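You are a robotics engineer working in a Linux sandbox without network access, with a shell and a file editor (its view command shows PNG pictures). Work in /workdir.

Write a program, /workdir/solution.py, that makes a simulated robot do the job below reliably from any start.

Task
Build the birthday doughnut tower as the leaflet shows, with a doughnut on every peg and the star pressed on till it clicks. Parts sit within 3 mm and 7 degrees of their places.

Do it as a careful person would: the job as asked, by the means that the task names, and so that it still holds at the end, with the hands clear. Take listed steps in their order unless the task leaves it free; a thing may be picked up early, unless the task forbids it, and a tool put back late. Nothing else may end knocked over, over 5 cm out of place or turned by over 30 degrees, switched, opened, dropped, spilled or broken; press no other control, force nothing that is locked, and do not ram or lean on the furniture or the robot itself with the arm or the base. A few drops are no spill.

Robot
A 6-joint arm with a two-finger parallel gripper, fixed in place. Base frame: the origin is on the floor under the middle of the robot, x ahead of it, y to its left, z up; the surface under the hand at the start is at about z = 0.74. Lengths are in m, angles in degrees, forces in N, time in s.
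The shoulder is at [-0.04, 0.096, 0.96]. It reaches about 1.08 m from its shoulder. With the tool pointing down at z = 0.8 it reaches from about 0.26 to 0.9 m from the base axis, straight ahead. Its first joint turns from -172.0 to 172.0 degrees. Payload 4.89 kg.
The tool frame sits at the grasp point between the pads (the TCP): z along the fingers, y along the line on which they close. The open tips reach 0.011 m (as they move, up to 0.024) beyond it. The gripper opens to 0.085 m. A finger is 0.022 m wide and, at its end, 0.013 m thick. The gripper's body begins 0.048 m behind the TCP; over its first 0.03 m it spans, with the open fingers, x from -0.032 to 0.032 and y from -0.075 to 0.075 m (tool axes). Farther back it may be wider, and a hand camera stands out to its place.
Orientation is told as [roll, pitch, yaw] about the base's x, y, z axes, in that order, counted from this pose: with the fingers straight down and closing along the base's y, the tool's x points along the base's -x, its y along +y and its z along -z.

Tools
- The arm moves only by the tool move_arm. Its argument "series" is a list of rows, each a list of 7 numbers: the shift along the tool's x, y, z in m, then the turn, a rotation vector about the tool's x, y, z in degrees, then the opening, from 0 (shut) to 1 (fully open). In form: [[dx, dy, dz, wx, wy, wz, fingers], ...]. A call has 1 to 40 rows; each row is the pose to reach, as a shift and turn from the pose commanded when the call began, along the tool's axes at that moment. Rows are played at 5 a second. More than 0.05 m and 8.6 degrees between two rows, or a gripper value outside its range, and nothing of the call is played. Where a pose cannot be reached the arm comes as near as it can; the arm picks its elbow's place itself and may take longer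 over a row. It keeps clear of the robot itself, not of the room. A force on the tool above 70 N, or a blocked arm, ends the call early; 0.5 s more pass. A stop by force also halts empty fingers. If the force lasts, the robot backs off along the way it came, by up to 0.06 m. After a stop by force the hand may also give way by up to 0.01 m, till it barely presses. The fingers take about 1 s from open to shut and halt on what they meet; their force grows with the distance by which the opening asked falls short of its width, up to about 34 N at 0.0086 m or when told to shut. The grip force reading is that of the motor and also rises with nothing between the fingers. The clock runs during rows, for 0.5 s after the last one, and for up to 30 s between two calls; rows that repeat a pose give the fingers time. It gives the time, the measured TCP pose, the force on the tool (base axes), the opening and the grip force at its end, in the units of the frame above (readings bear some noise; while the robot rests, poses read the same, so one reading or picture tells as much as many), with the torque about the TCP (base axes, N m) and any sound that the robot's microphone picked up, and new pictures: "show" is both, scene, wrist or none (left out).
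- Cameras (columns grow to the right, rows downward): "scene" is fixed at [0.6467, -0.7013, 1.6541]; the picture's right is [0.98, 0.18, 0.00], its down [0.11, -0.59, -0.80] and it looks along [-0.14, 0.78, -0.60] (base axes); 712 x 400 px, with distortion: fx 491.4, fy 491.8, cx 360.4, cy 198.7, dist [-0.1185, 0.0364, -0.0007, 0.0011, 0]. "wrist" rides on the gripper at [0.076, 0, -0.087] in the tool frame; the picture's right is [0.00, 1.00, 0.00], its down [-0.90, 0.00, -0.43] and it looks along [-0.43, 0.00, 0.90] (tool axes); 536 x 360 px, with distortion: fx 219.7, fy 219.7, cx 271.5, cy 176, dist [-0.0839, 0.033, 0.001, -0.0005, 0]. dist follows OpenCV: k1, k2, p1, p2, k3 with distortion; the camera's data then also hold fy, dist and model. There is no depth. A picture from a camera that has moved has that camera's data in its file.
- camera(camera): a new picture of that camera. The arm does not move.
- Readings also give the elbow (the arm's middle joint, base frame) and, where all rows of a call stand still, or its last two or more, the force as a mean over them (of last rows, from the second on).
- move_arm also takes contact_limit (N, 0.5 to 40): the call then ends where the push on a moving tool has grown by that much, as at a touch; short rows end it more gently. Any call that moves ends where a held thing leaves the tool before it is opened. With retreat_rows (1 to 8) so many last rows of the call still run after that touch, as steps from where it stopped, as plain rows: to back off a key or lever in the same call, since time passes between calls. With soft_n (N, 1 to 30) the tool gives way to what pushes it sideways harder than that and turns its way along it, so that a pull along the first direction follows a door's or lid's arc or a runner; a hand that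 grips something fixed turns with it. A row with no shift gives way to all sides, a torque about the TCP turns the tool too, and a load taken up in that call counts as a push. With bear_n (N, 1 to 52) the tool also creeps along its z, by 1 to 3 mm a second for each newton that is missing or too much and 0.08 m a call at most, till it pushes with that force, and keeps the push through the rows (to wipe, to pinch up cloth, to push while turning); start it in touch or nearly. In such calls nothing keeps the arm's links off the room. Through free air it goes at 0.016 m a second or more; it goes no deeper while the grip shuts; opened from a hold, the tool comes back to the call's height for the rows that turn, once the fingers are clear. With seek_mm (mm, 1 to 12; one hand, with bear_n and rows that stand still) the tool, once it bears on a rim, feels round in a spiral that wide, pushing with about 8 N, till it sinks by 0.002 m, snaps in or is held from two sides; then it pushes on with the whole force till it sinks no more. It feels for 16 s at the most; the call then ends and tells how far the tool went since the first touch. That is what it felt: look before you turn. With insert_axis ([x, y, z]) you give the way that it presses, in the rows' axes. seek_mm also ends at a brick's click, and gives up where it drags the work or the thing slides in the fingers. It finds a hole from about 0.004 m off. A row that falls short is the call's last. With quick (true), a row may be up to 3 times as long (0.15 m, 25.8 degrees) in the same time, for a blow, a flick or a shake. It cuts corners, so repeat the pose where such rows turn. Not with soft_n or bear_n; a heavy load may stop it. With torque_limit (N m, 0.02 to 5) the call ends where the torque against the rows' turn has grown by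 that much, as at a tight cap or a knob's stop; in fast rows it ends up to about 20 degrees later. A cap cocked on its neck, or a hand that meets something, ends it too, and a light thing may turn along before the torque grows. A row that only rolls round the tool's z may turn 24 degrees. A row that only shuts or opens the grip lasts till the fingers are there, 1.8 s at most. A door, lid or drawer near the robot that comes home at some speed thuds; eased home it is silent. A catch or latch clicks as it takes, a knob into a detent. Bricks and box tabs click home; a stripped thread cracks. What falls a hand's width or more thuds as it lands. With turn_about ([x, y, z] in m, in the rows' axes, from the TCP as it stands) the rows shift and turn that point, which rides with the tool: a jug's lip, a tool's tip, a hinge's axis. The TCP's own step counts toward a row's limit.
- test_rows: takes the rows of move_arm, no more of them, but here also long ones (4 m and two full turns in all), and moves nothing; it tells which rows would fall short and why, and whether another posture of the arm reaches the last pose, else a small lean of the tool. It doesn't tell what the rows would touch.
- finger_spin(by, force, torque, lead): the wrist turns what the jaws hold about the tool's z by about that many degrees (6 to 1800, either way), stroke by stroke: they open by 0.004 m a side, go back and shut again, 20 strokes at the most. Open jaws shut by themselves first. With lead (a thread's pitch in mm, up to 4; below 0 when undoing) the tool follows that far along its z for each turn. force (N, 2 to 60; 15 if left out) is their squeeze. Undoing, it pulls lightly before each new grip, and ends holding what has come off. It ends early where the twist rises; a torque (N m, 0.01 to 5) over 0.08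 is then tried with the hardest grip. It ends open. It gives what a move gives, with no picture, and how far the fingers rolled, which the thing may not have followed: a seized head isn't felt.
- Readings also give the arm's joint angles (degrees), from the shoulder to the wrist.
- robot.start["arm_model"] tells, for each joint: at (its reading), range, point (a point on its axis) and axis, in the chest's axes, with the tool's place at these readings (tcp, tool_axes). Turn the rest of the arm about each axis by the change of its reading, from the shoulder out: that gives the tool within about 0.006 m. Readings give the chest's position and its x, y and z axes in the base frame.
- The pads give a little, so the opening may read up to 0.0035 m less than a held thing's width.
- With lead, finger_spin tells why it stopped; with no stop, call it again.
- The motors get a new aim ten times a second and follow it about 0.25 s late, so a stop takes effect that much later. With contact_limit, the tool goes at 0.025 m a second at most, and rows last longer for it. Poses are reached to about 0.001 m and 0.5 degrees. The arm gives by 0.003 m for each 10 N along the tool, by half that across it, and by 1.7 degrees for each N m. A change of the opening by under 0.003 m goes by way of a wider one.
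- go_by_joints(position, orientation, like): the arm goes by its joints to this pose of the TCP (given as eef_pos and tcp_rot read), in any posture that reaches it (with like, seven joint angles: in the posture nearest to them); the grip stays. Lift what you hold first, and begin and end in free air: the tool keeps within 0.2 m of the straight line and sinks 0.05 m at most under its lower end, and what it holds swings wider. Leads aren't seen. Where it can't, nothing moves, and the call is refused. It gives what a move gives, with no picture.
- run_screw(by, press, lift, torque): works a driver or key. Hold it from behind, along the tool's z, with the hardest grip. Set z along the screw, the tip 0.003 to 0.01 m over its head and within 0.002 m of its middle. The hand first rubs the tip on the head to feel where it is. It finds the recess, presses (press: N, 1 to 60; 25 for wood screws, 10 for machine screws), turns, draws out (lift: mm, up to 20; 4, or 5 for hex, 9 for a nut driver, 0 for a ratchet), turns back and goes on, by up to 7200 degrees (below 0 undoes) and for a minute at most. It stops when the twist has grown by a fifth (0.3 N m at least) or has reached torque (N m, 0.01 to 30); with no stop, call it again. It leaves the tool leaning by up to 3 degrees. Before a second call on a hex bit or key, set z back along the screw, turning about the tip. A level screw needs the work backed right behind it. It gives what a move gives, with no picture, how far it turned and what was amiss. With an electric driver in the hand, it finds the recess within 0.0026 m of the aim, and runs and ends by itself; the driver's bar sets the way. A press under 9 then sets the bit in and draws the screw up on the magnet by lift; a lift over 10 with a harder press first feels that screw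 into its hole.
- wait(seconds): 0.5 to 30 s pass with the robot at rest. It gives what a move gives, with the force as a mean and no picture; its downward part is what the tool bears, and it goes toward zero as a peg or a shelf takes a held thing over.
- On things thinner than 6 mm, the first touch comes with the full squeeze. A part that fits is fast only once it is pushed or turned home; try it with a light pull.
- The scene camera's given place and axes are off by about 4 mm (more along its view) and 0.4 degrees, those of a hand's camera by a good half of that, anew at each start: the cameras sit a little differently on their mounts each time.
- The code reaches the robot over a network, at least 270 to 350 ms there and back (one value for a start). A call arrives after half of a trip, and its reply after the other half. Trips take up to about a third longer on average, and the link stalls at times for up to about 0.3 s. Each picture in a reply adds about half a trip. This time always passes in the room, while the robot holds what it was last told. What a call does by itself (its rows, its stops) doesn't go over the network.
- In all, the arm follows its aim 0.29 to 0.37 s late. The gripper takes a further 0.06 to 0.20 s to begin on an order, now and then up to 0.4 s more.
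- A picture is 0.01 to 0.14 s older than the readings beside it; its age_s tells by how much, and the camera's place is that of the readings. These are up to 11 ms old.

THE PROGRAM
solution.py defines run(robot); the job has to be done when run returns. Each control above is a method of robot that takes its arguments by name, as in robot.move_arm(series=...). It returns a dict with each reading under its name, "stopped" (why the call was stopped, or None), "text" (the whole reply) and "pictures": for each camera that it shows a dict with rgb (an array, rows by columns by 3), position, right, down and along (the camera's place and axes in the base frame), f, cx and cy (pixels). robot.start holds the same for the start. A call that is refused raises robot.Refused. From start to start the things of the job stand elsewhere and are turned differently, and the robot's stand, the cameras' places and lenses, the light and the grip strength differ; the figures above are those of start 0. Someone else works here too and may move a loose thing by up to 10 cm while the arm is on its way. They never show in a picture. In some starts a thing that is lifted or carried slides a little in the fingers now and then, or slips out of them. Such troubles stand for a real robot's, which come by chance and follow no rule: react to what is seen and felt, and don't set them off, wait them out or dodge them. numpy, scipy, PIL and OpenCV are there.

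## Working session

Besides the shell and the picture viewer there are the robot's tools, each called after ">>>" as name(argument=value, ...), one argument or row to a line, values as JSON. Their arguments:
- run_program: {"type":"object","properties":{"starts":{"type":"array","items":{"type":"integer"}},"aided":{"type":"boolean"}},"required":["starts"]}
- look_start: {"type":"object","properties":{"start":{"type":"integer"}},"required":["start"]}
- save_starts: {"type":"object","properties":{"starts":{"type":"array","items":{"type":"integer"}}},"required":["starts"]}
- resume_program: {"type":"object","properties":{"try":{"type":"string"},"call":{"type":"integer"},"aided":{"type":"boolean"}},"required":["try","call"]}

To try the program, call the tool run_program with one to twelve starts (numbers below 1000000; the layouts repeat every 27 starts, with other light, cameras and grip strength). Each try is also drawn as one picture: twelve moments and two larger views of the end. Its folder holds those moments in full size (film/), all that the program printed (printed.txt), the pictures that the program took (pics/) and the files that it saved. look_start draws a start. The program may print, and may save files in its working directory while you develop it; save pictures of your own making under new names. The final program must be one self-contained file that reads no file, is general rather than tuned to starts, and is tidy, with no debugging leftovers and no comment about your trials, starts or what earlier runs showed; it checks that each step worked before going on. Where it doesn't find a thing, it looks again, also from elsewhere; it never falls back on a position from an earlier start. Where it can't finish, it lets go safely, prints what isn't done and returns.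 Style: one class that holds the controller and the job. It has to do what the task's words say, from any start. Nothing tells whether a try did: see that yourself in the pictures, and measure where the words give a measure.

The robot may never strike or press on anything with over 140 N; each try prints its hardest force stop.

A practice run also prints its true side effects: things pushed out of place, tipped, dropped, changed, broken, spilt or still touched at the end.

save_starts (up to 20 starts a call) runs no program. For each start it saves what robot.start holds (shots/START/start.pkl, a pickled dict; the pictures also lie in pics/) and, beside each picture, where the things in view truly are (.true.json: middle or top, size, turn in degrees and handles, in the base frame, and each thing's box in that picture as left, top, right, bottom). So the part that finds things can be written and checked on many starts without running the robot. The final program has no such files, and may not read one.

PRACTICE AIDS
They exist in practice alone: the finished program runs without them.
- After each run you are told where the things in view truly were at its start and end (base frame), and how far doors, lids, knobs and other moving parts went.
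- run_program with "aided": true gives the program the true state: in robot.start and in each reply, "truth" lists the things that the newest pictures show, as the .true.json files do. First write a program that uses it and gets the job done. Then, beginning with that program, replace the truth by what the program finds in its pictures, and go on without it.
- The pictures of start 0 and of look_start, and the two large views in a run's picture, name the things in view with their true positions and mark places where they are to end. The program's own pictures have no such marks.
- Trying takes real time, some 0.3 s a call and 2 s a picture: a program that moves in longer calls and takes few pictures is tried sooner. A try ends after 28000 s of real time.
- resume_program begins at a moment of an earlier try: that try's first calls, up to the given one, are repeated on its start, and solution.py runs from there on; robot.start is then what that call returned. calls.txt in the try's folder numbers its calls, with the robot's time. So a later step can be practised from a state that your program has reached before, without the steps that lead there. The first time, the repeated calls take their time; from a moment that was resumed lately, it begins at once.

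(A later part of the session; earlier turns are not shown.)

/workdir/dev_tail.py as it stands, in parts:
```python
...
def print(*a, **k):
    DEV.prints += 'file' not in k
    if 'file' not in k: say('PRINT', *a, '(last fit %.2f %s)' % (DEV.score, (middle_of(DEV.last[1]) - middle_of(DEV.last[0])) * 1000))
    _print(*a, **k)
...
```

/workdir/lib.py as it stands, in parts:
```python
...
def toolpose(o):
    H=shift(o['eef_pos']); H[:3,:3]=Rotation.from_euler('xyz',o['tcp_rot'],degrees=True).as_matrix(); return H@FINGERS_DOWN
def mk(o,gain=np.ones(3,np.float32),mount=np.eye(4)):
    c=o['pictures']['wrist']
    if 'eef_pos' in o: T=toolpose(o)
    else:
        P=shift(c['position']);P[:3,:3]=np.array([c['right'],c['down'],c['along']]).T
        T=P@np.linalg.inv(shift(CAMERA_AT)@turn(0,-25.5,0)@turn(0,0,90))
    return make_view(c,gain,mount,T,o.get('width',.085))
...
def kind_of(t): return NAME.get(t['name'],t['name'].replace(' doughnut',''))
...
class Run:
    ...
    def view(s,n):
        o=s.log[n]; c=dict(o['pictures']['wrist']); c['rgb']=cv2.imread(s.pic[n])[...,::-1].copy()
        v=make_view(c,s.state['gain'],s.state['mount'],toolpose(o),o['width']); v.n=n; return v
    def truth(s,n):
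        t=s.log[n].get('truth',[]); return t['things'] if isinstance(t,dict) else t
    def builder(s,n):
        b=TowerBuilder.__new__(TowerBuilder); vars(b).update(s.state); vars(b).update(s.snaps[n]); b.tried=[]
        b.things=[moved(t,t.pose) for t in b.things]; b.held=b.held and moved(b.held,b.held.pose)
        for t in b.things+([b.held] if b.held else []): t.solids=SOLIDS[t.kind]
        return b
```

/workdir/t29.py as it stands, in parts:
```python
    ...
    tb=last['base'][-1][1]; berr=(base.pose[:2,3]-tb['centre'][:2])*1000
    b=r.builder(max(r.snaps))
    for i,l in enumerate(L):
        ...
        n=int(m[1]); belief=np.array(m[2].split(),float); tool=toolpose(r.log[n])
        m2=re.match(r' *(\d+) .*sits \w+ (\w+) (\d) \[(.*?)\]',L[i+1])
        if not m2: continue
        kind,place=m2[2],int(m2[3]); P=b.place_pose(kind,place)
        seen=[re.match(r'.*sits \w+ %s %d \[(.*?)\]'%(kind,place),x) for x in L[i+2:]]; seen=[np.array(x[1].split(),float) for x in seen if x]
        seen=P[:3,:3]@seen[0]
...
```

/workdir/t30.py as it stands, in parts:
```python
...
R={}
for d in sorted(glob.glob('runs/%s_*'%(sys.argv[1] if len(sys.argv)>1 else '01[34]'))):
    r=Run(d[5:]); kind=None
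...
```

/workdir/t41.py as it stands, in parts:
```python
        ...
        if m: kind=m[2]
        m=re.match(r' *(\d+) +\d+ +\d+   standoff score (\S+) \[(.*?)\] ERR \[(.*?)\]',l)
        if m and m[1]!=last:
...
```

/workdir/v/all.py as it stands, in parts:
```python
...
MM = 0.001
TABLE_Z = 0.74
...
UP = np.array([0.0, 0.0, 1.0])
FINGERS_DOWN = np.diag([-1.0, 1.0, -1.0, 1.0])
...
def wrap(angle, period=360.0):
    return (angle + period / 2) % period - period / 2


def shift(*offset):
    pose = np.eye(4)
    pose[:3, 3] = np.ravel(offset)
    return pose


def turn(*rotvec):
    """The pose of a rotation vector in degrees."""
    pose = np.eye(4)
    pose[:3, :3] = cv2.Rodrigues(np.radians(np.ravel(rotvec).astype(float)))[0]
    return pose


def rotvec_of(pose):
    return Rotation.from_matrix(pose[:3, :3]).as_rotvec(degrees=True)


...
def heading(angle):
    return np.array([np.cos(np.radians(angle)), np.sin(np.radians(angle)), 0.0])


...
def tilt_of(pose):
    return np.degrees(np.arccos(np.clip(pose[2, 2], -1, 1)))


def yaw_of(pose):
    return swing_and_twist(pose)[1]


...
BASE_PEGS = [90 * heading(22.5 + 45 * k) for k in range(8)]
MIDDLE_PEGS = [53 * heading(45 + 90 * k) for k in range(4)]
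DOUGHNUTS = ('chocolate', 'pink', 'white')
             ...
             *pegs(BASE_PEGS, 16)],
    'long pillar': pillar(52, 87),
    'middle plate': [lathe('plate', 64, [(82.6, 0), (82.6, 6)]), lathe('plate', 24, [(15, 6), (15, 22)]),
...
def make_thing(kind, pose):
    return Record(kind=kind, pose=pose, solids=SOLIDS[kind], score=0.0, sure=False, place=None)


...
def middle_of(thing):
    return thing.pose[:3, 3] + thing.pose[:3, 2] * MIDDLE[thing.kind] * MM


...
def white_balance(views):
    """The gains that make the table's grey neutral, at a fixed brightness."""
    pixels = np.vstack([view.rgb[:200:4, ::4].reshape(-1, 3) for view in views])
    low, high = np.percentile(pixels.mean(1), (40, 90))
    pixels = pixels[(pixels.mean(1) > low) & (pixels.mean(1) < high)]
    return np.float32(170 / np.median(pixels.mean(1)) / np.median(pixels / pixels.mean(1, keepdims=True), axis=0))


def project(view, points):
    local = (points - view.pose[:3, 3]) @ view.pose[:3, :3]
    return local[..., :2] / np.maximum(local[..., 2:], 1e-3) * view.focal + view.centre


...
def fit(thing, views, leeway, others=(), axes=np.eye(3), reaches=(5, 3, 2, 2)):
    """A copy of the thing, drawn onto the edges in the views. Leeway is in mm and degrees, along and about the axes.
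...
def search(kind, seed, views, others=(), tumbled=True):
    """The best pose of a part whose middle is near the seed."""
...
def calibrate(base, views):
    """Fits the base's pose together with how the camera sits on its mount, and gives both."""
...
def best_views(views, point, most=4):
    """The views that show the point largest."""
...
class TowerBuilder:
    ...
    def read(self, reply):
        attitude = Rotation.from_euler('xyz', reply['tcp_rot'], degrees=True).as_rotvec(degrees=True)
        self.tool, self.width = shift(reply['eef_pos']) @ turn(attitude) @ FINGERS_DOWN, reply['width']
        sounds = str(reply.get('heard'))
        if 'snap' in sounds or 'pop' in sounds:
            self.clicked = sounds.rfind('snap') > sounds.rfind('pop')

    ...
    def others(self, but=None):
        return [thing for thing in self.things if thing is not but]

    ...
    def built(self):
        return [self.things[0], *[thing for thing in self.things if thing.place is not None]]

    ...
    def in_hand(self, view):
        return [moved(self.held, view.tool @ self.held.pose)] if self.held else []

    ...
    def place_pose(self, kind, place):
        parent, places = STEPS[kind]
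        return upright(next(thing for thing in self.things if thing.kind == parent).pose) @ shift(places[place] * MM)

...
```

```bash
cd /workdir; cat > t45.py <<'E'
from lib import *
import re
rows=[]
for d in sorted(glob.glob('runs/018_start*')):
    r=Run(d[5:]); L=open(d+'/dev.txt').read().split('\n')
    for i,l in enumerate(L):
        m=re.match(r' *(\d+) .*centred after (\d+)',l)
        if not m or ' pink ' not in L[i+1]: continue
        n,k=int(m[1]),int(m[2]); n0=max(x for x in r.snaps if x<n); n1=min(x for x in r.snaps if x>n)
        ys=[]
        for nn in (n0,n1):
            b=r.builder(nn); v=r.view(nn); p=[t for t in b.things if t.kind=='middle plate'][0]
            f=fit(p,[v],(2,2,.01,0,0,3),b.others(p)+b.in_hand(v)); ys.append(wrap(yaw_of(f.pose)-yaw_of(p.pose),90))
        T=toolpose(r.log[n-k]); rad=(T-p.pose)[:3,3]*[1,1,0]; h=r.builder(n0).held; rad=((T@h.pose)-p.pose)[:3,3]*[1,1,0]; rad/=np.linalg.norm(rad); tan=np.cross(UP,rad)
        mv=(toolpose(r.log[n])-T)[:3,3]*1000; pre=(T-toolpose(r.log[n-k-1]))[:3,3]*1000
        rows.append((int(d.split('start')[1]),n,k,*ys,ys[1]-ys[0],mv@tan,mv@rad,mv[2],pre@tan,180-tilt_of(T),T[:3,1]@tan,r.log[n-k]['wrist_force'][2]))
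A=np.array(rows); print('start n k y0 y1 dy  tan rad z pretan tilt jaws.tan Fz'); print(A[np.argsort(-abs(A[:,5]))[:16]])
print(np.corrcoef(A[:,5:].T)[0], A[:,5:].mean(0), A[:,5:].std(0))
n=int(A[0,1]); r=Run('018_start%d'%A[0,0])
for k in range(n-2,n+3): print(k,np.array(r.log[k]['eef_pos'])*1000,r.log[k]['tcp_rot'],r.log[k]['stopped'],r.log[k]['wrist_force'],len(r.log[k]['args']['series']))
E
OMP_NUM_THREADS=1 python t45.py
```

```text
start n k y0 y1 dy  tan rad z pretan tilt jaws.tan Fz
[[ 43.   306.     1.     0.56  -0.42  -0.98  -1.     0.31   0.3   -0.3    0.4    1.     0.7 ]
 [ 39.   312.     1.     0.17   0.8    0.62   1.27  -0.75   0.9   -0.75   0.14   0.96  -0.8 ]
 [ 47.   286.     3.     0.09   0.68   0.59   0.28  -1.33   1.1   -0.99   0.32   0.9    0.2 ]
 [117.   274.     0.     0.11  -0.46  -0.58   0.     0.     0.    -0.2    0.28  -0.91   0.8 ]
 [ 56.   333.     0.    -0.54  -0.01   0.53   0.     0.     0.     0.2   14.2   -1.     0.3 ]
 [ 63.   304.     1.     0.39  -0.13  -0.52  -1.18  -0.55   0.6    1.47   0.28   0.97   0.4 ]
 [ 53.   253.     0.    -0.02  -0.52  -0.51   0.     0.     0.     0.29   0.28  -0.91   1.7 ]
 [ 56.   276.     0.     0.1   -0.36  -0.47   0.     0.     0.    -0.2    0.1   -0.9    1.1 ]
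 [ 39.   327.     0.    -0.1    0.32   0.42   0.     0.     0.     0.8    0.42   1.     1.6 ]
 [ 37.   253.     1.     0.02  -0.32  -0.34   0.89  -0.32   1.2   -1.09   0.42  -0.81   0.7 ]
 [ 56.   312.     0.    -0.26   0.07   0.33   0.     0.     0.    -1.3    0.14   1.     0.2 ]
 [ 37.   290.     1.     0.27  -0.04  -0.31   0.9   -0.31   0.3   -0.49   0.32   1.     0.1 ]
 [ 63.   326.     1.     0.27  -0.03  -0.3    0.61  -1.1    0.2   -0.4    0.41   1.     0.7 ]
 [117.   290.     1.    -0.41  -0.11   0.3    1.41   0.48   0.4   -1.31   0.2    0.96   0.5 ]
 [ 63.   288.     1.     0.12   0.42   0.3    1.31   0.79   0.8   -1.8    0.14  -0.89   1.  ]
 [117.   312.     1.    -0.27  -0.03   0.23  -0.38  -1.11   0.2    0.17   0.32   1.     0.5 ]]
[ 1.    0.28 -0.15  0.09 -0.19  0.14  0.11 -0.25] [-0.02 -0.01 -0.12  0.29  0.01  2.92 -0.01  0.6 ] [0.3  0.6  0.65 0.38 0.72 7.4  0.94 0.62]
272 [489.3 341.2 872.8] [0.2, -0.3, 25.7] None [-0.4, -0.3, -0.6] 2
273 [490.7 341.  865.4] [0.2, -0.3, 25.7] None [-0.2, 0.4, -0.4] 3
274 [490.4 341.2 841.1] [0.2, -0.2, 25.7] stopped in row 11: the force on the tool changed by as much as was asked; the commanded pose now lies on the row's line, as far along as the tool got [0.1, 0.3, 0.8] 11
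275 [490.4 341.2 841.3] [0.2, -0.2, 25.7] None [-0.9, -1.1, -0.5] 1
276 [489.8 339.8 861.3] [0.2, -0.2, 25.7] None [0.2, 0.1, 0.4] 4
```

```bash
cd /workdir && cat > t46.py <<'E'
# relative measurement in the run's own check pictures: doughnuts against the base and against the middle plate
from lib import *
def load(d):
    P=sorted(glob.glob(d+'/pics/*_wrist.png'),key=lambda f:int(os.path.basename(f).split('_')[0])); V=[]
    for f in P:
        c=json.load(open(f[:-4]+'.json')); c['rgb']=cv2.imread(f)[...,::-1].copy(); V.append(c)
    return V
def measure(d,x,y,yaw):
    S=load(d); view=lambda c,g=np.ones(3,np.float32),m=np.eye(4):mk({'pictures':{'wrist':c}},g,m)
    gain=white_balance([view(c) for c in S[1:9]]); base=make_thing('base',shift(x,y,TABLE_Z)@turn(0,0,yaw))
    first=[view(c,gain) for c in S[:14]]; near=best_views(first,middle_of(base),8)
    for _ in range(2): b0,mount=calibrate(base,near)
    V=[view(c,gain,mount) for c in S]
    def aimed(v,z): return np.linalg.norm(project(v,np.array([[x,y,z]]))[0]-v.centre)<14
    out=[]
    for kind,z,pegs in (('chocolate',.7675,BASE_PEGS),('pink',.8255,MIDDLE_PEGS)):
        idx=[i for i in range(14,len(V)-2) if all(aimed(v,z) for v in V[i:i+3])]
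        trip=[V[i:i+3] for i in idx]
        def parts(frame): return [make_thing(kind,frame@shift((p+UP*(16 if kind=='chocolate' else 6))*MM)) for p in pegs]
        frame=b0.pose if kind=='chocolate' else b0.pose@shift(0,0,.068)
        good=[t for t in trip if min(fit(q,t,(2,2,1,0,0,0)).score for q in parts(frame))>.45]
        vs=good[-1]; D=parts(frame); D=[fit(q,vs,(3,3,2,0,0,0),[o for o in D if o is not q]) for q in D]
        f=lambda F:max(np.hypot(*(q.pose-p.pose)[:2,3]) for q,p in zip(D,parts(F)))*1000
        plate=make_thing('middle plate',frame)
        B=fit(b0,vs,(3,3,.01,0,0,.2 if kind=='pink' else 2),D+([plate] if kind=='pink' else []))
        if kind=='chocolate': out.append('choc vs base %.1f'%f(B.pose))
        else:
            M=fit(plate,vs,(3,3,1,0,0,3),D); out.append('pink vs plate %.1f, vs base %.1f, plate twist %.1f'%(f(M.pose),f(B.pose),wrap(yaw_of(M.pose)-yaw_of(b0.pose),90)))
    print(d,'base yaw %.2f'%yaw_of(b0.pose),*out,sep=' | ',flush=True)
for a in sys.argv[1:]:
    s,x,y,yaw=a.split(','); measure(glob.glob('runs/*_start'+s)[-1],int(x)*MM,int(y)*MM,float(yaw))
E
export OMP_NUM_THREADS=1; python t46.py 5423,438,453,-45 5406,393,405,-42 5412,536,350,-46 5407,538,407,-45 1008,544,342,-134 1024,450,241,-41
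```

```text
runs/020_start5423 | base yaw -45.06 | choc vs base 1.8 | pink vs plate 1.1, vs base 1.4, plate twist -0.6
runs/020_start5406 | base yaw -42.53 | choc vs base 1.4 | pink vs plate 1.6, vs base 1.9, plate twist -0.5
runs/020_start5412 | base yaw -46.20 | choc vs base 2.0 | pink vs plate 1.5, vs base 1.7, plate twist -0.6
runs/020_start5407 | base yaw -44.67 | choc vs base 2.1 | pink vs plate 0.8, vs base 0.4, plate twist 0.0
runs/019_start1008 | base yaw -133.85 | choc vs base 2.1 | pink vs plate 1.3, vs base 1.5, plate twist 0.8
runs/019_start1024 | base yaw -40.87 | choc vs base 2.0 | pink vs plate 1.6, vs base 1.7, plate twist 0.0
```

```bash
cd /workdir; sed -i 's/b=r.builder(max(r.snaps))/b=r.builder(max(r.snaps))\n    if len(b.built())<15: continue/' t29.py; OMP_NUM_THREADS=1 python t29.py '01[578]' 2>&1 | tail -14
```

```text
chocolate 275 with truth 275
   tool belief [0.04 0.05]±[0.33 0.31] seen [-0.65  0.18]±[0.53 0.63] true-goal [-0.72  0.08]±[0.72 0.42] true-belief [-0.76  0.04]±[0.67 0.34] seen-true [0.08 0.1 ]±[0.64 0.6 ] baseerr [-0.09  0.15]±[0.62 0.57]
   world belief [-0.01  0.02]±[0.33 0.31] seen [-0.49 -0.11]±[0.66 0.66] true-goal [-0.5  -0.27]±[0.68 0.66] true-belief [-0.49 -0.29]±[0.66 0.62] seen-true [0.01 0.15]±[0.61 0.63] baseerr [-0.2   0.13]±[0.53 0.63]
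   true radial (vs rounded base) [1.14 1.87 2.47 2.59] seen radial [0.95 1.53 2.11 2.48]
pink 140 with truth 111
   tool belief [ 0.06 -0.03]±[0.3  0.32] seen [-0.39  0.05]±[0.68 0.73] true-goal [-0.53 -0.01]±[0.83 0.45] true-belief [-0.57  0.02]±[0.86 0.38] seen-true [0.14 0.02]±[0.8  0.67] baseerr [-0.01  0.22]±[0.64 0.52]
   world belief [0.04 0.05]±[0.31 0.31] seen [-0.2  -0.25]±[0.68 0.77] true-goal [-0.2  -0.39]±[0.7 0.7] true-belief [-0.25 -0.42]±[0.69 0.7 ] seen-true [0.03 0.15]±[0.7  0.77] baseerr [-0.19  0.14]±[0.53 0.62]
   true radial (vs rounded base) [0.88 1.59 2.71 3.04] seen radial [0.87 1.48 3.18 3.54]
white 69 with truth 3
   tool belief [ 0.01 -0.04]±[0.34 0.3 ] seen [-0.6   0.31]±[0.51 0.58] true-goal [-1.39  0.03]±[0.68 0.12] true-belief [-1.51  0.13]±[0.48 0.28] seen-true [0.56 0.39]±[0.13 0.35] baseerr [-0.11  0.22]±[0.62 0.54]
   world belief [ 0.03 -0.03]±[0.31 0.33] seen [-0.67 -0.03]±[0.55 0.55] true-goal [-1.28 -0.52]±[0.67 0.18] true-belief [-1.45 -0.48]±[0.51 0.13] seen-true [0.38 0.58]±[0.22 0.28] baseerr [-0.21  0.14]±[0.53 0.63]
   true radial (vs rounded base) [1.25 2.02 2.2  2.22] seen radial [0.86 1.45 2.18 2.33]
```

```bash
cd /workdir; cat > t47.py <<'E'
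from lib import *
import re
rows=[]
for ri,d in enumerate(sorted(glob.glob('runs/%s_*'%sys.argv[1]))):
    r=Run(d[5:]); L=open(d+'/dev.txt').read().split('\n'); b=r.builder(max(r.snaps))
    if len(b.built())<15: continue
    for i,l in enumerate(L):
        m=re.match(r' *(\d+) .*centred after (\d+) \[(.*?)\]',l)
        m2=m and re.match(r' *(\d+) .*sits \w+ (\w+) (\d) \[(.*?)\]',L[i+1])
        if not m2: continue
        n,k=int(m[1]),int(m[2]); kind,place=m2[2],int(m2[3]); P=b.place_pose(kind,place); belief=np.array(m[3].split(),float)
        tool=toolpose(r.log[n]); touch=toolpose(r.log[n-k]); n0=max(x for x in r.snaps if x<n); n1=int(m2[1])
        T=[t for nn in range(n1,min(n1+40,len(r.log))) if r.log[nn]['pictures'] for t in r.truth(nn) if kind_of(t)==kind and np.linalg.norm(t['centre']-P[:3,3]-UP*.0115)<.008]
        if not T: continue
        true=T[0]['centre']-UP*.0115; ax=heading(yaw_of(tool@FINGERS_DOWN))
        H=r.snaps[n1-(n1-n0)]['held']   # before the hover fit
        h=float(re.search(r'N: (\S+)',L[i-1])[1])
        G=[x for x in L[max(0,i-8):i] if ' grip ' in x]
        ge=[re.search(r'ERR \[(.*?)\]',x) for x in G[-1:]]; ge=np.array(ge[0][1].split(),float) if ge and ge[0] else np.full(3,np.nan)
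        gd=np.array([re.search(r' d \[(.*?)\]',x)[1].split() for x in G[-2:]],float).sum(0)
        mid=(np.linalg.inv(tool)@np.r_[true+UP*.0115,1])[:3]*1000
        seen=P[:3,:3]@np.array(m2[4].split(),float)
        rows.append((ri,DOUGHNUTS.index(kind),((true-P[:3,3])*1000-belief)@ax,h,gd[0],gd[2],ge[0],ge[2],180-tilt_of(tool),mid[0],mid[2],seen@ax,(true-P[:3,3])@ax*1000,(tool-touch)[:3,3]@ax*1000,*r.state['mount'][:3,3]*1000,*rotvec_of(r.state['mount'])))
A=np.array(rows); np.save('v/dn.npy',A)
names='run kind err h gdx gdz gex gez tilt midx midz seen true mv mx my mz rx ry rz'.split()
for k in (0,1):
    a=A[A[:,1]==k]; print(DOUGHNUTS[k],len(a))
    rm=np.array([a[a[:,0]==i,2].mean() for i in a[:,0]]); print(' err %.2f between %.2f within %.2f'%(a[:,2].mean(),rm.std(),(a[:,2]-rm).std()))
    for j in range(3,len(names)):
        ok=np.isfinite(a[:,j]); print('  %5s mean %.2f sd %.2f corr %.2f slope %.2f'%(names[j],a[ok,j].mean(),a[ok,j].std(),np.corrcoef(a[ok,j],a[ok,2])[0,1],np.polyfit(a[ok,j],a[ok,2],1)[0]))
E
OMP_NUM_THREADS=1 python t47.py '01[578]'
```

```text
chocolate 275
 err -0.76 between 0.49 within 0.45
      h mean 0.15 sd 0.68 corr 0.06 slope 0.06
    gdx mean -0.07 sd 0.17 corr 0.01 slope 0.06
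    gdz mean -0.37 sd 0.75 corr -0.04 slope -0.04
    gex mean -0.66 sd 0.68 corr 0.72 slope 0.70
    gez mean 0.04 sd 0.79 corr 0.07 slope 0.06
   tilt mean 3.95 sd 7.76 corr -0.05 slope -0.00
   midx mean 1.00 sd 1.68 corr -0.45 slope -0.18
   midz mean 14.81 sd 1.45 corr -0.05 slope -0.02
   seen mean 0.00 sd 0.53 corr 0.18 slope 0.22
   true mean -0.72 sd 0.72 corr 0.89 slope 0.83
     mv mean -0.06 sd 0.72 corr -0.03 slope -0.03
     mx mean 0.21 sd 1.44 corr -0.24 slope -0.11
     my mean 0.36 sd 1.25 corr -0.09 slope -0.05
     mz mean 0.07 sd 3.03 corr -0.15 slope -0.03
     rx mean -0.06 sd 0.17 corr 0.12 slope 0.47
     ry mean 0.03 sd 0.15 corr 0.03 slope 0.15
     rz mean 0.02 sd 0.15 corr -0.03 slope -0.14
pink 111
 err -0.57 between 0.62 within 0.59
      h mean 0.26 sd 0.64 corr -0.34 slope -0.46
    gdx mean -0.05 sd 0.19 corr -0.14 slope -0.64
    gdz mean 0.07 sd 0.83 corr -0.13 slope -0.14
    gex mean -0.28 sd 0.68 corr 0.60 slope 0.73
    gez mean -0.65 sd 0.66 corr 0.26 slope 0.33
   tilt mean 2.86 sd 6.62 corr -0.20 slope -0.03
   midx mean 0.84 sd 1.53 corr -0.63 slope -0.35
   midz mean 15.20 sd 1.46 corr -0.16 slope -0.09
   seen mean -0.03 sd 0.59 corr 0.48 slope 0.70
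   true mean -0.53 sd 0.83 corr 0.94 slope 0.97
     mv mean -0.35 sd 0.63 corr 0.08 slope 0.11
     mx mean 0.24 sd 1.46 corr -0.27 slope -0.16
     my mean 0.34 sd 1.27 corr -0.09 slope -0.06
     mz mean -0.01 sd 3.10 corr -0.15 slope -0.04
     rx mean -0.06 sd 0.17 corr 0.08 slope 0.42
     ry mean 0.03 sd 0.15 corr -0.04 slope -0.21
     rz mean 0.03 sd 0.15 corr 0.02 slope 0.09
```

```bash
cd /workdir && cat > t48.py <<'E'
from lib import *
import re
rows=[]
for ri,d in enumerate(sorted(glob.glob('runs/%s_*'%sys.argv[1]))):
    r=Run(d[5:]); L=open(d+'/dev.txt').read().split('\n'); b=r.builder(max(r.snaps))
    if len(b.built())<15: continue
    for i,l in enumerate(L):
        m=re.match(r' *(\d+) .*centred after (\d+) \[(.*?)\]',l)
        m2=m and re.match(r' *(\d+) .*sits \w+ (\w+) (\d) \[(.*?)\]',L[i+1])
        if not m2: continue
        n=int(m[1]); kind,place=m2[2],int(m2[3]); P=b.place_pose(kind,place); belief=np.array(m[3].split(),float)
        tool=toolpose(r.log[n]); n1=int(m2[1])
        T=[t for nn in range(n1,min(n1+40,len(r.log))) if r.log[nn]['pictures'] for t in r.truth(nn) if kind_of(t)==kind and np.linalg.norm(t['centre']-P[:3,3]-UP*.0115)<.008]
        if not T: continue
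        true=T[0]['centre']-UP*.0115; ax=heading(yaw_of(tool@FINGERS_DOWN))
        S=[re.match(r' *(\d+) .*standoff score (\S+) \[(.*?)\] ERR \[(.*?)\]',x) for x in L[max(0,i-10):i]]; S=[s for s in S if s]
        if not S: continue
        s=S[-1]; px=heading(yaw_of(toolpose(r.log[int(s[1])])@FINGERS_DOWN)); dd,e=(np.array(s[j].split(),float) for j in (3,4))
        if np.hypot(*dd[:2])>1.9: continue
        B=[t for nn in r.log if r.log[nn]['pictures'] and nn<n for t in r.truth(nn) if kind_of(t)=='base'][-1]
        berr=(b.things[0].pose[:3,3]-B['centre'])*1000
        rows.append((ri,DOUGHNUTS.index(kind),((true-P[:3,3])*1000-belief+berr)@ax,dd@px,dd[2],(e-dd)@px,e@px,float(re.search(r'N: (\S+)',L[i-1])[1]),float(s[2])))
A=np.array(rows)
for k in (0,1):
    a=A[A[:,1]==k]; print(DOUGHNUTS[k],len(a),'cols err d dz before after h score: mean',a[:,2:].mean(0),'sd',a[:,2:].std(0))
    for w in (0,.3,.5,.7,1):
        e=a[:,2]+(1-w)*a[:,3]; print('   weight',w,'mean %.2f sd %.2f rms %.2f'%(e.mean(),e.std(),np.sqrt((e**2).mean())))
    X=np.c_[np.ones(len(a)),a[:,[3,4,7]]]; c=np.linalg.lstsq(X,a[:,2],rcond=None)[0]; print('   regression 1,d,dz,h',c,'resid %.2f'%(a[:,2]-X@c).std())
E
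OMP_NUM_THREADS=1 python t48.py '01[578]'
```

```text
chocolate 275 cols err d dz before after h score: mean [-0.83  0.43 -0.7   0.17  0.6   0.15  0.76] sd [0.55 0.27 0.22 0.68 0.69 0.68 0.05]
   weight 0 mean -0.40 sd 0.55 rms 0.68
   weight 0.3 mean -0.52 sd 0.54 rms 0.75
   weight 0.5 mean -0.61 sd 0.54 rms 0.81
   weight 0.7 mean -0.70 sd 0.54 rms 0.88
   weight 1 mean -0.83 sd 0.55 rms 0.99
   regression 1,d,dz,h [-0.65 -0.38  0.06  0.21] resid 0.52
pink 108 cols err d dz before after h score: mean [-0.56  0.21 -0.18  0.08  0.29  0.25  0.83] sd [0.7  0.26 0.18 0.68 0.67 0.65 0.02]
   weight 0 mean -0.35 sd 0.70 rms 0.78
   weight 0.3 mean -0.41 sd 0.69 rms 0.80
   weight 0.5 mean -0.46 sd 0.69 rms 0.82
   weight 0.7 mean -0.50 sd 0.69 rms 0.85
   weight 1 mean -0.56 sd 0.70 rms 0.90
   regression 1,d,dz,h [-0.39 -0.63 -0.18 -0.29] resid 0.66
```

```bash
cd /workdir; cat > t49.py <<'E'
from lib import *
import re
rows=[]
for ri,d in enumerate(sorted(glob.glob('runs/%s_*'%sys.argv[1]))):
    r=Run(d[5:]); L=open(d+'/dev.txt').read().split('\n'); b=r.builder(max(r.snaps))
    if len(b.built())<15: continue
    for i,l in enumerate(L):
        m=re.match(r' *(\d+) .*centred after (\d+) \[(.*?)\]',l)
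        m2=m and re.match(r' *(\d+) .*sits \w+ (chocolate) (\d) \[(.*?)\]',L[i+1])
        if not m2: continue
        n=int(m[1]); kind,place=m2[2],int(m2[3]); P=b.place_pose(kind,place); belief=np.array(m[3].split(),float)
        tool=toolpose(r.log[n]); n1=int(m2[1])
        T=[t for nn in range(n1,len(r.log)) if r.log[nn]['pictures'] for t in r.truth(nn) if kind_of(t)==kind and np.linalg.norm(t['centre']-P[:3,3]-UP*.0115)<.008]
        if not T: continue
        B=[t for nn in r.log if r.log[nn]['pictures'] and nn<n for t in r.truth(nn) if kind_of(t)=='base'][-1]
        berr=(b.things[0].pose[:3,3]-B['centre'])*1000; ax=heading(yaw_of(tool@FINGERS_DOWN))[:2]; R=np.c_[ax,[-ax[1],ax[0]]]
        e0,e1=(((t['centre']-P[:3,3])*1000+berr)[:2] for t in (T[0],T[-1]))
        seen=[re.match(r'.*sits \w+ %s %d \[(.*?)\]'%(kind,place),x) for x in L[i+2:]]; seen=(P[:3,:3]@[np.array(x[1].split(),float) for x in seen if x][0])[:2]
        rows.append((int(d.split('start')[1]),n,np.hypot(*e1),*e1@R,*(e1-e0)@R,*belief[:2]@R,*berr[:2]@R,*seen@R,180-tilt_of(tool)))
A=np.array(rows); np.set_printoptions(precision=1)
print('start n |e| e(2) later(2) belief(2) berr(2) seen(2) tilt'); print(A[np.argsort(-A[:,2])[:12]]); print(A[:,2:].mean(0),A[:,2:].std(0)); print(A[A[:,0]==50])
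E
OMP_NUM_THREADS=1 python t49.py '01[578]'
```

```text
start n |e| e(2) later(2) belief(2) berr(2) seen(2) tilt
[[ 51.  167.    2.6  -1.9   1.8   0.    0.   -0.2   0.3   0.3   0.9  -1.1   1.2   7.6]
 [117.   71.    2.5  -2.5  -0.5   0.    0.   -0.3  -0.2  -1.4  -0.4  -1.5   0.    0.4]
 [ 48.  228.    2.5  -2.2   1.2   0.    0.    0.1   0.4  -0.8   0.7  -1.9   0.4  29.8]
 [ 50.  201.    2.4  -2.2  -1.1   0.    0.    0.3  -0.1  -1.1  -0.2  -1.9  -0.5  29.5]
 [ 30.  144.    2.2  -1.4   1.7   0.    0.   -0.1  -0.1   0.6   1.   -1.5   1.1   0.2]
 [ 56.  109.    2.2  -1.8   1.3   0.    0.   -0.4   0.4  -0.9   0.2  -1.1   1.1   0.2]
 [ 56.  226.    2.2  -0.9  -2.    0.    0.    0.2  -0.5  -0.4  -0.9  -0.7  -1.3  14.7]
 [ 90.  197.    2.    1.3  -1.6   0.    0.    0.5  -0.2   0.6  -1.2   0.5  -0.8  22.5]
 [ 30.  167.    2.   -1.9   0.6   0.    0.    0.4   0.   -0.7   0.9  -1.1   0.6   6.9]
 [ 33.  189.    2.   -1.9   0.5   0.    0.   -0.2  -0.4  -0.1   1.   -1.7   0.3   0.3]
 [ 90.   95.    2.   -1.5  -1.2   0.    0.   -0.4  -0.6  -1.1  -0.8  -0.8  -1.3   0.2]
 [ 52.  171.    2.   -1.5   1.3   0.    0.   -0.6  -0.    0.2   0.8  -1.3   0.7   0.4]]
[ 1.1 -0.7  0.2  0.1 -0.   0.   0.  -0.1  0.1 -0.6  0.2  4. ] [0.5 0.6 0.7 0.3 0.2 0.3 0.3 0.6 0.6 0.5 0.6 7.8]
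[[ 50.   71.    0.5  -0.4   0.3   0.    0.   -0.5   0.4  -0.2  -1.1  -0.5   0.1   0.2]
 [ 50.   86.    0.4  -0.1  -0.4   0.7   0.7   0.1   0.1  -0.2  -1.1  -0.3  -0.6   0.3]
 [ 50.  108.    1.9  -1.6  -1.1   0.    0.   -0.7  -0.1  -0.   -1.1  -1.1  -0.6   0.3]
 [ 50.  130.    1.8   0.   -1.8   0.    0.    0.3  -0.5   0.2  -1.1   0.2  -0.8   0.2]
 [ 50.  145.    1.3   0.1  -1.3   0.    0.    0.1  -0.    0.2  -1.1   0.4  -0.4   0.6]
 [ 50.  162.    1.    0.1  -1.    0.    0.   -0.   -0.1   0.2  -1.1  -0.4  -0.5   0.5]
 [ 50.  184.    1.9  -1.6  -1.    0.    0.    0.4  -0.2  -1.   -0.5  -1.   -0.5  15.3]
 [ 50.  201.    2.4  -2.2  -1.1   0.    0.    0.3  -0.1  -1.1  -0.2  -1.9  -0.5  29.5]]
```

```bash
cd /workdir && cat > t50.py <<'E'
from lib import *
import re
rows=[]
for d in sorted(glob.glob('runs/01[78]_*')):
    r=Run(d[5:]); L=open(d+'/dev.txt').read().split('\n'); S=sorted(r.snaps)
    if len(r.builder(S[-1]).built())<15: continue
    row=[]
    for kind in ('long pillar','chocolate'):
        N=[int(l.split()[0]) for i,l in enumerate(L[2:],2) if ' sits ' in l and kind in l and ' tower ' in L[i-1] and ' tower ' in L[i-2]]
        n=N[0]; b=r.builder(n); V=[r.view(k) for k in S[S.index(n)-2:S.index(n)+1]]; base=b.things[0]
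        B=[t for nn in r.log if r.log[nn]['pictures'] and nn<=n for t in r.truth(nn) if kind_of(t)=='base'][-1]
        row+=[*(base.pose[:2,3]-B['centre'][:2])*1000]
        for lee in ((2,2,0,0,0,2),(2,2,2,0,0,2)):
            f=fit(base,V,lee,b.others(base)); row+=[*(f.pose[:2,3]-B['centre'][:2])*1000]
        row+=[wrap(yaw_of(f.pose)-yaw_of(base.pose),90)]
    rows.append(row)
A=np.array(rows)
for o in (0,7):
    a,f,g=A[:,o:o+2],A[:,o+2:o+4],A[:,o+4:o+6]; rms=lambda x:np.sqrt((x**2).mean(0))
    print('first',a.mean(0),rms(a),'refit',f.mean(0),rms(f),'half',rms((a+f)/2),'| z free',g.mean(0),rms(g),'half',rms((a+g)/2),'dyaw',A[:,o+6].std())
E
OMP_NUM_THREADS=1 python t50.py
```

```text
first [-0.18  0.11] [0.65 0.67] refit [-0.11  0.12] [0.66 0.71] half [0.65 0.69] | z free [-0.11  0.12] [0.65 0.71] half [0.65 0.69] dyaw 0.02532799435985035
first [-0.18  0.11] [0.65 0.67] refit [-0.23  0.15] [0.67 0.69] half [0.65 0.68] | z free [-0.23  0.14] [0.67 0.68] half [0.65 0.67] dyaw 0.2946930414318442
```

```bash
cd /workdir; ls; wc -l src/*; cat mk.sh; cat sub.py
```

```text
__pycache__
chk.py
dev_tail.py
e0.npy
e1.py
e10.py
e2.py
e3.py
e4.py
e5.py
e6.py
e7.py
e8.py
e9.py
exp2_head.py
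exp_head.py
exp_tail.py
geo.py
lib.py
m0.npy
meas.py
mk.sh
pics
runs
shots
solution.py
src
start0
sub.py
t1.py
t10.py
t11.py
t12.py
t13.py
t14.py
t15.py
t16.py
t17.py
t18.py
t19.py
t2.py
t20.py
t21.py
t22.py
t23.py
t24.py
t25.py
t26.py
t27.py
t28.py
t29.py
t3.py
t30.py
t31.py
t32.py
t33.py
t34.py
t35.py
t36.py
t37.py
t38.py
t39.py
t4.py
t40.py
t41.py
t42.py
t43.py
t44.py
t45.py
t46.py
t47.py
t48.py
t49.py
t5.py
t50.py
t6.py
t7.py
t8.py
t9.py
v
  196 src/a_geometry.py
  109 src/b_hand.py
  279 src/c_vision.py
  248 src/d_scene.py
  148 src/e_plan.py
  657 src/f_job.py
 1637 total
#!/bin/bash
cd /workdir
cat src/[a-f]_*.py > solution.py
[ "$1" != final ] && cat dev_tail.py >> solution.py
python -m py_compile solution.py && wc -l solution.py
def sub(p,*pairs):
    p='/workdir/'+p;s=open(p).read()
    for a,b in pairs:
        assert s.count(a)==1,(p,a,s.count(a))
        s=s.replace(a,b)
    open(p,'w').write(s)
```

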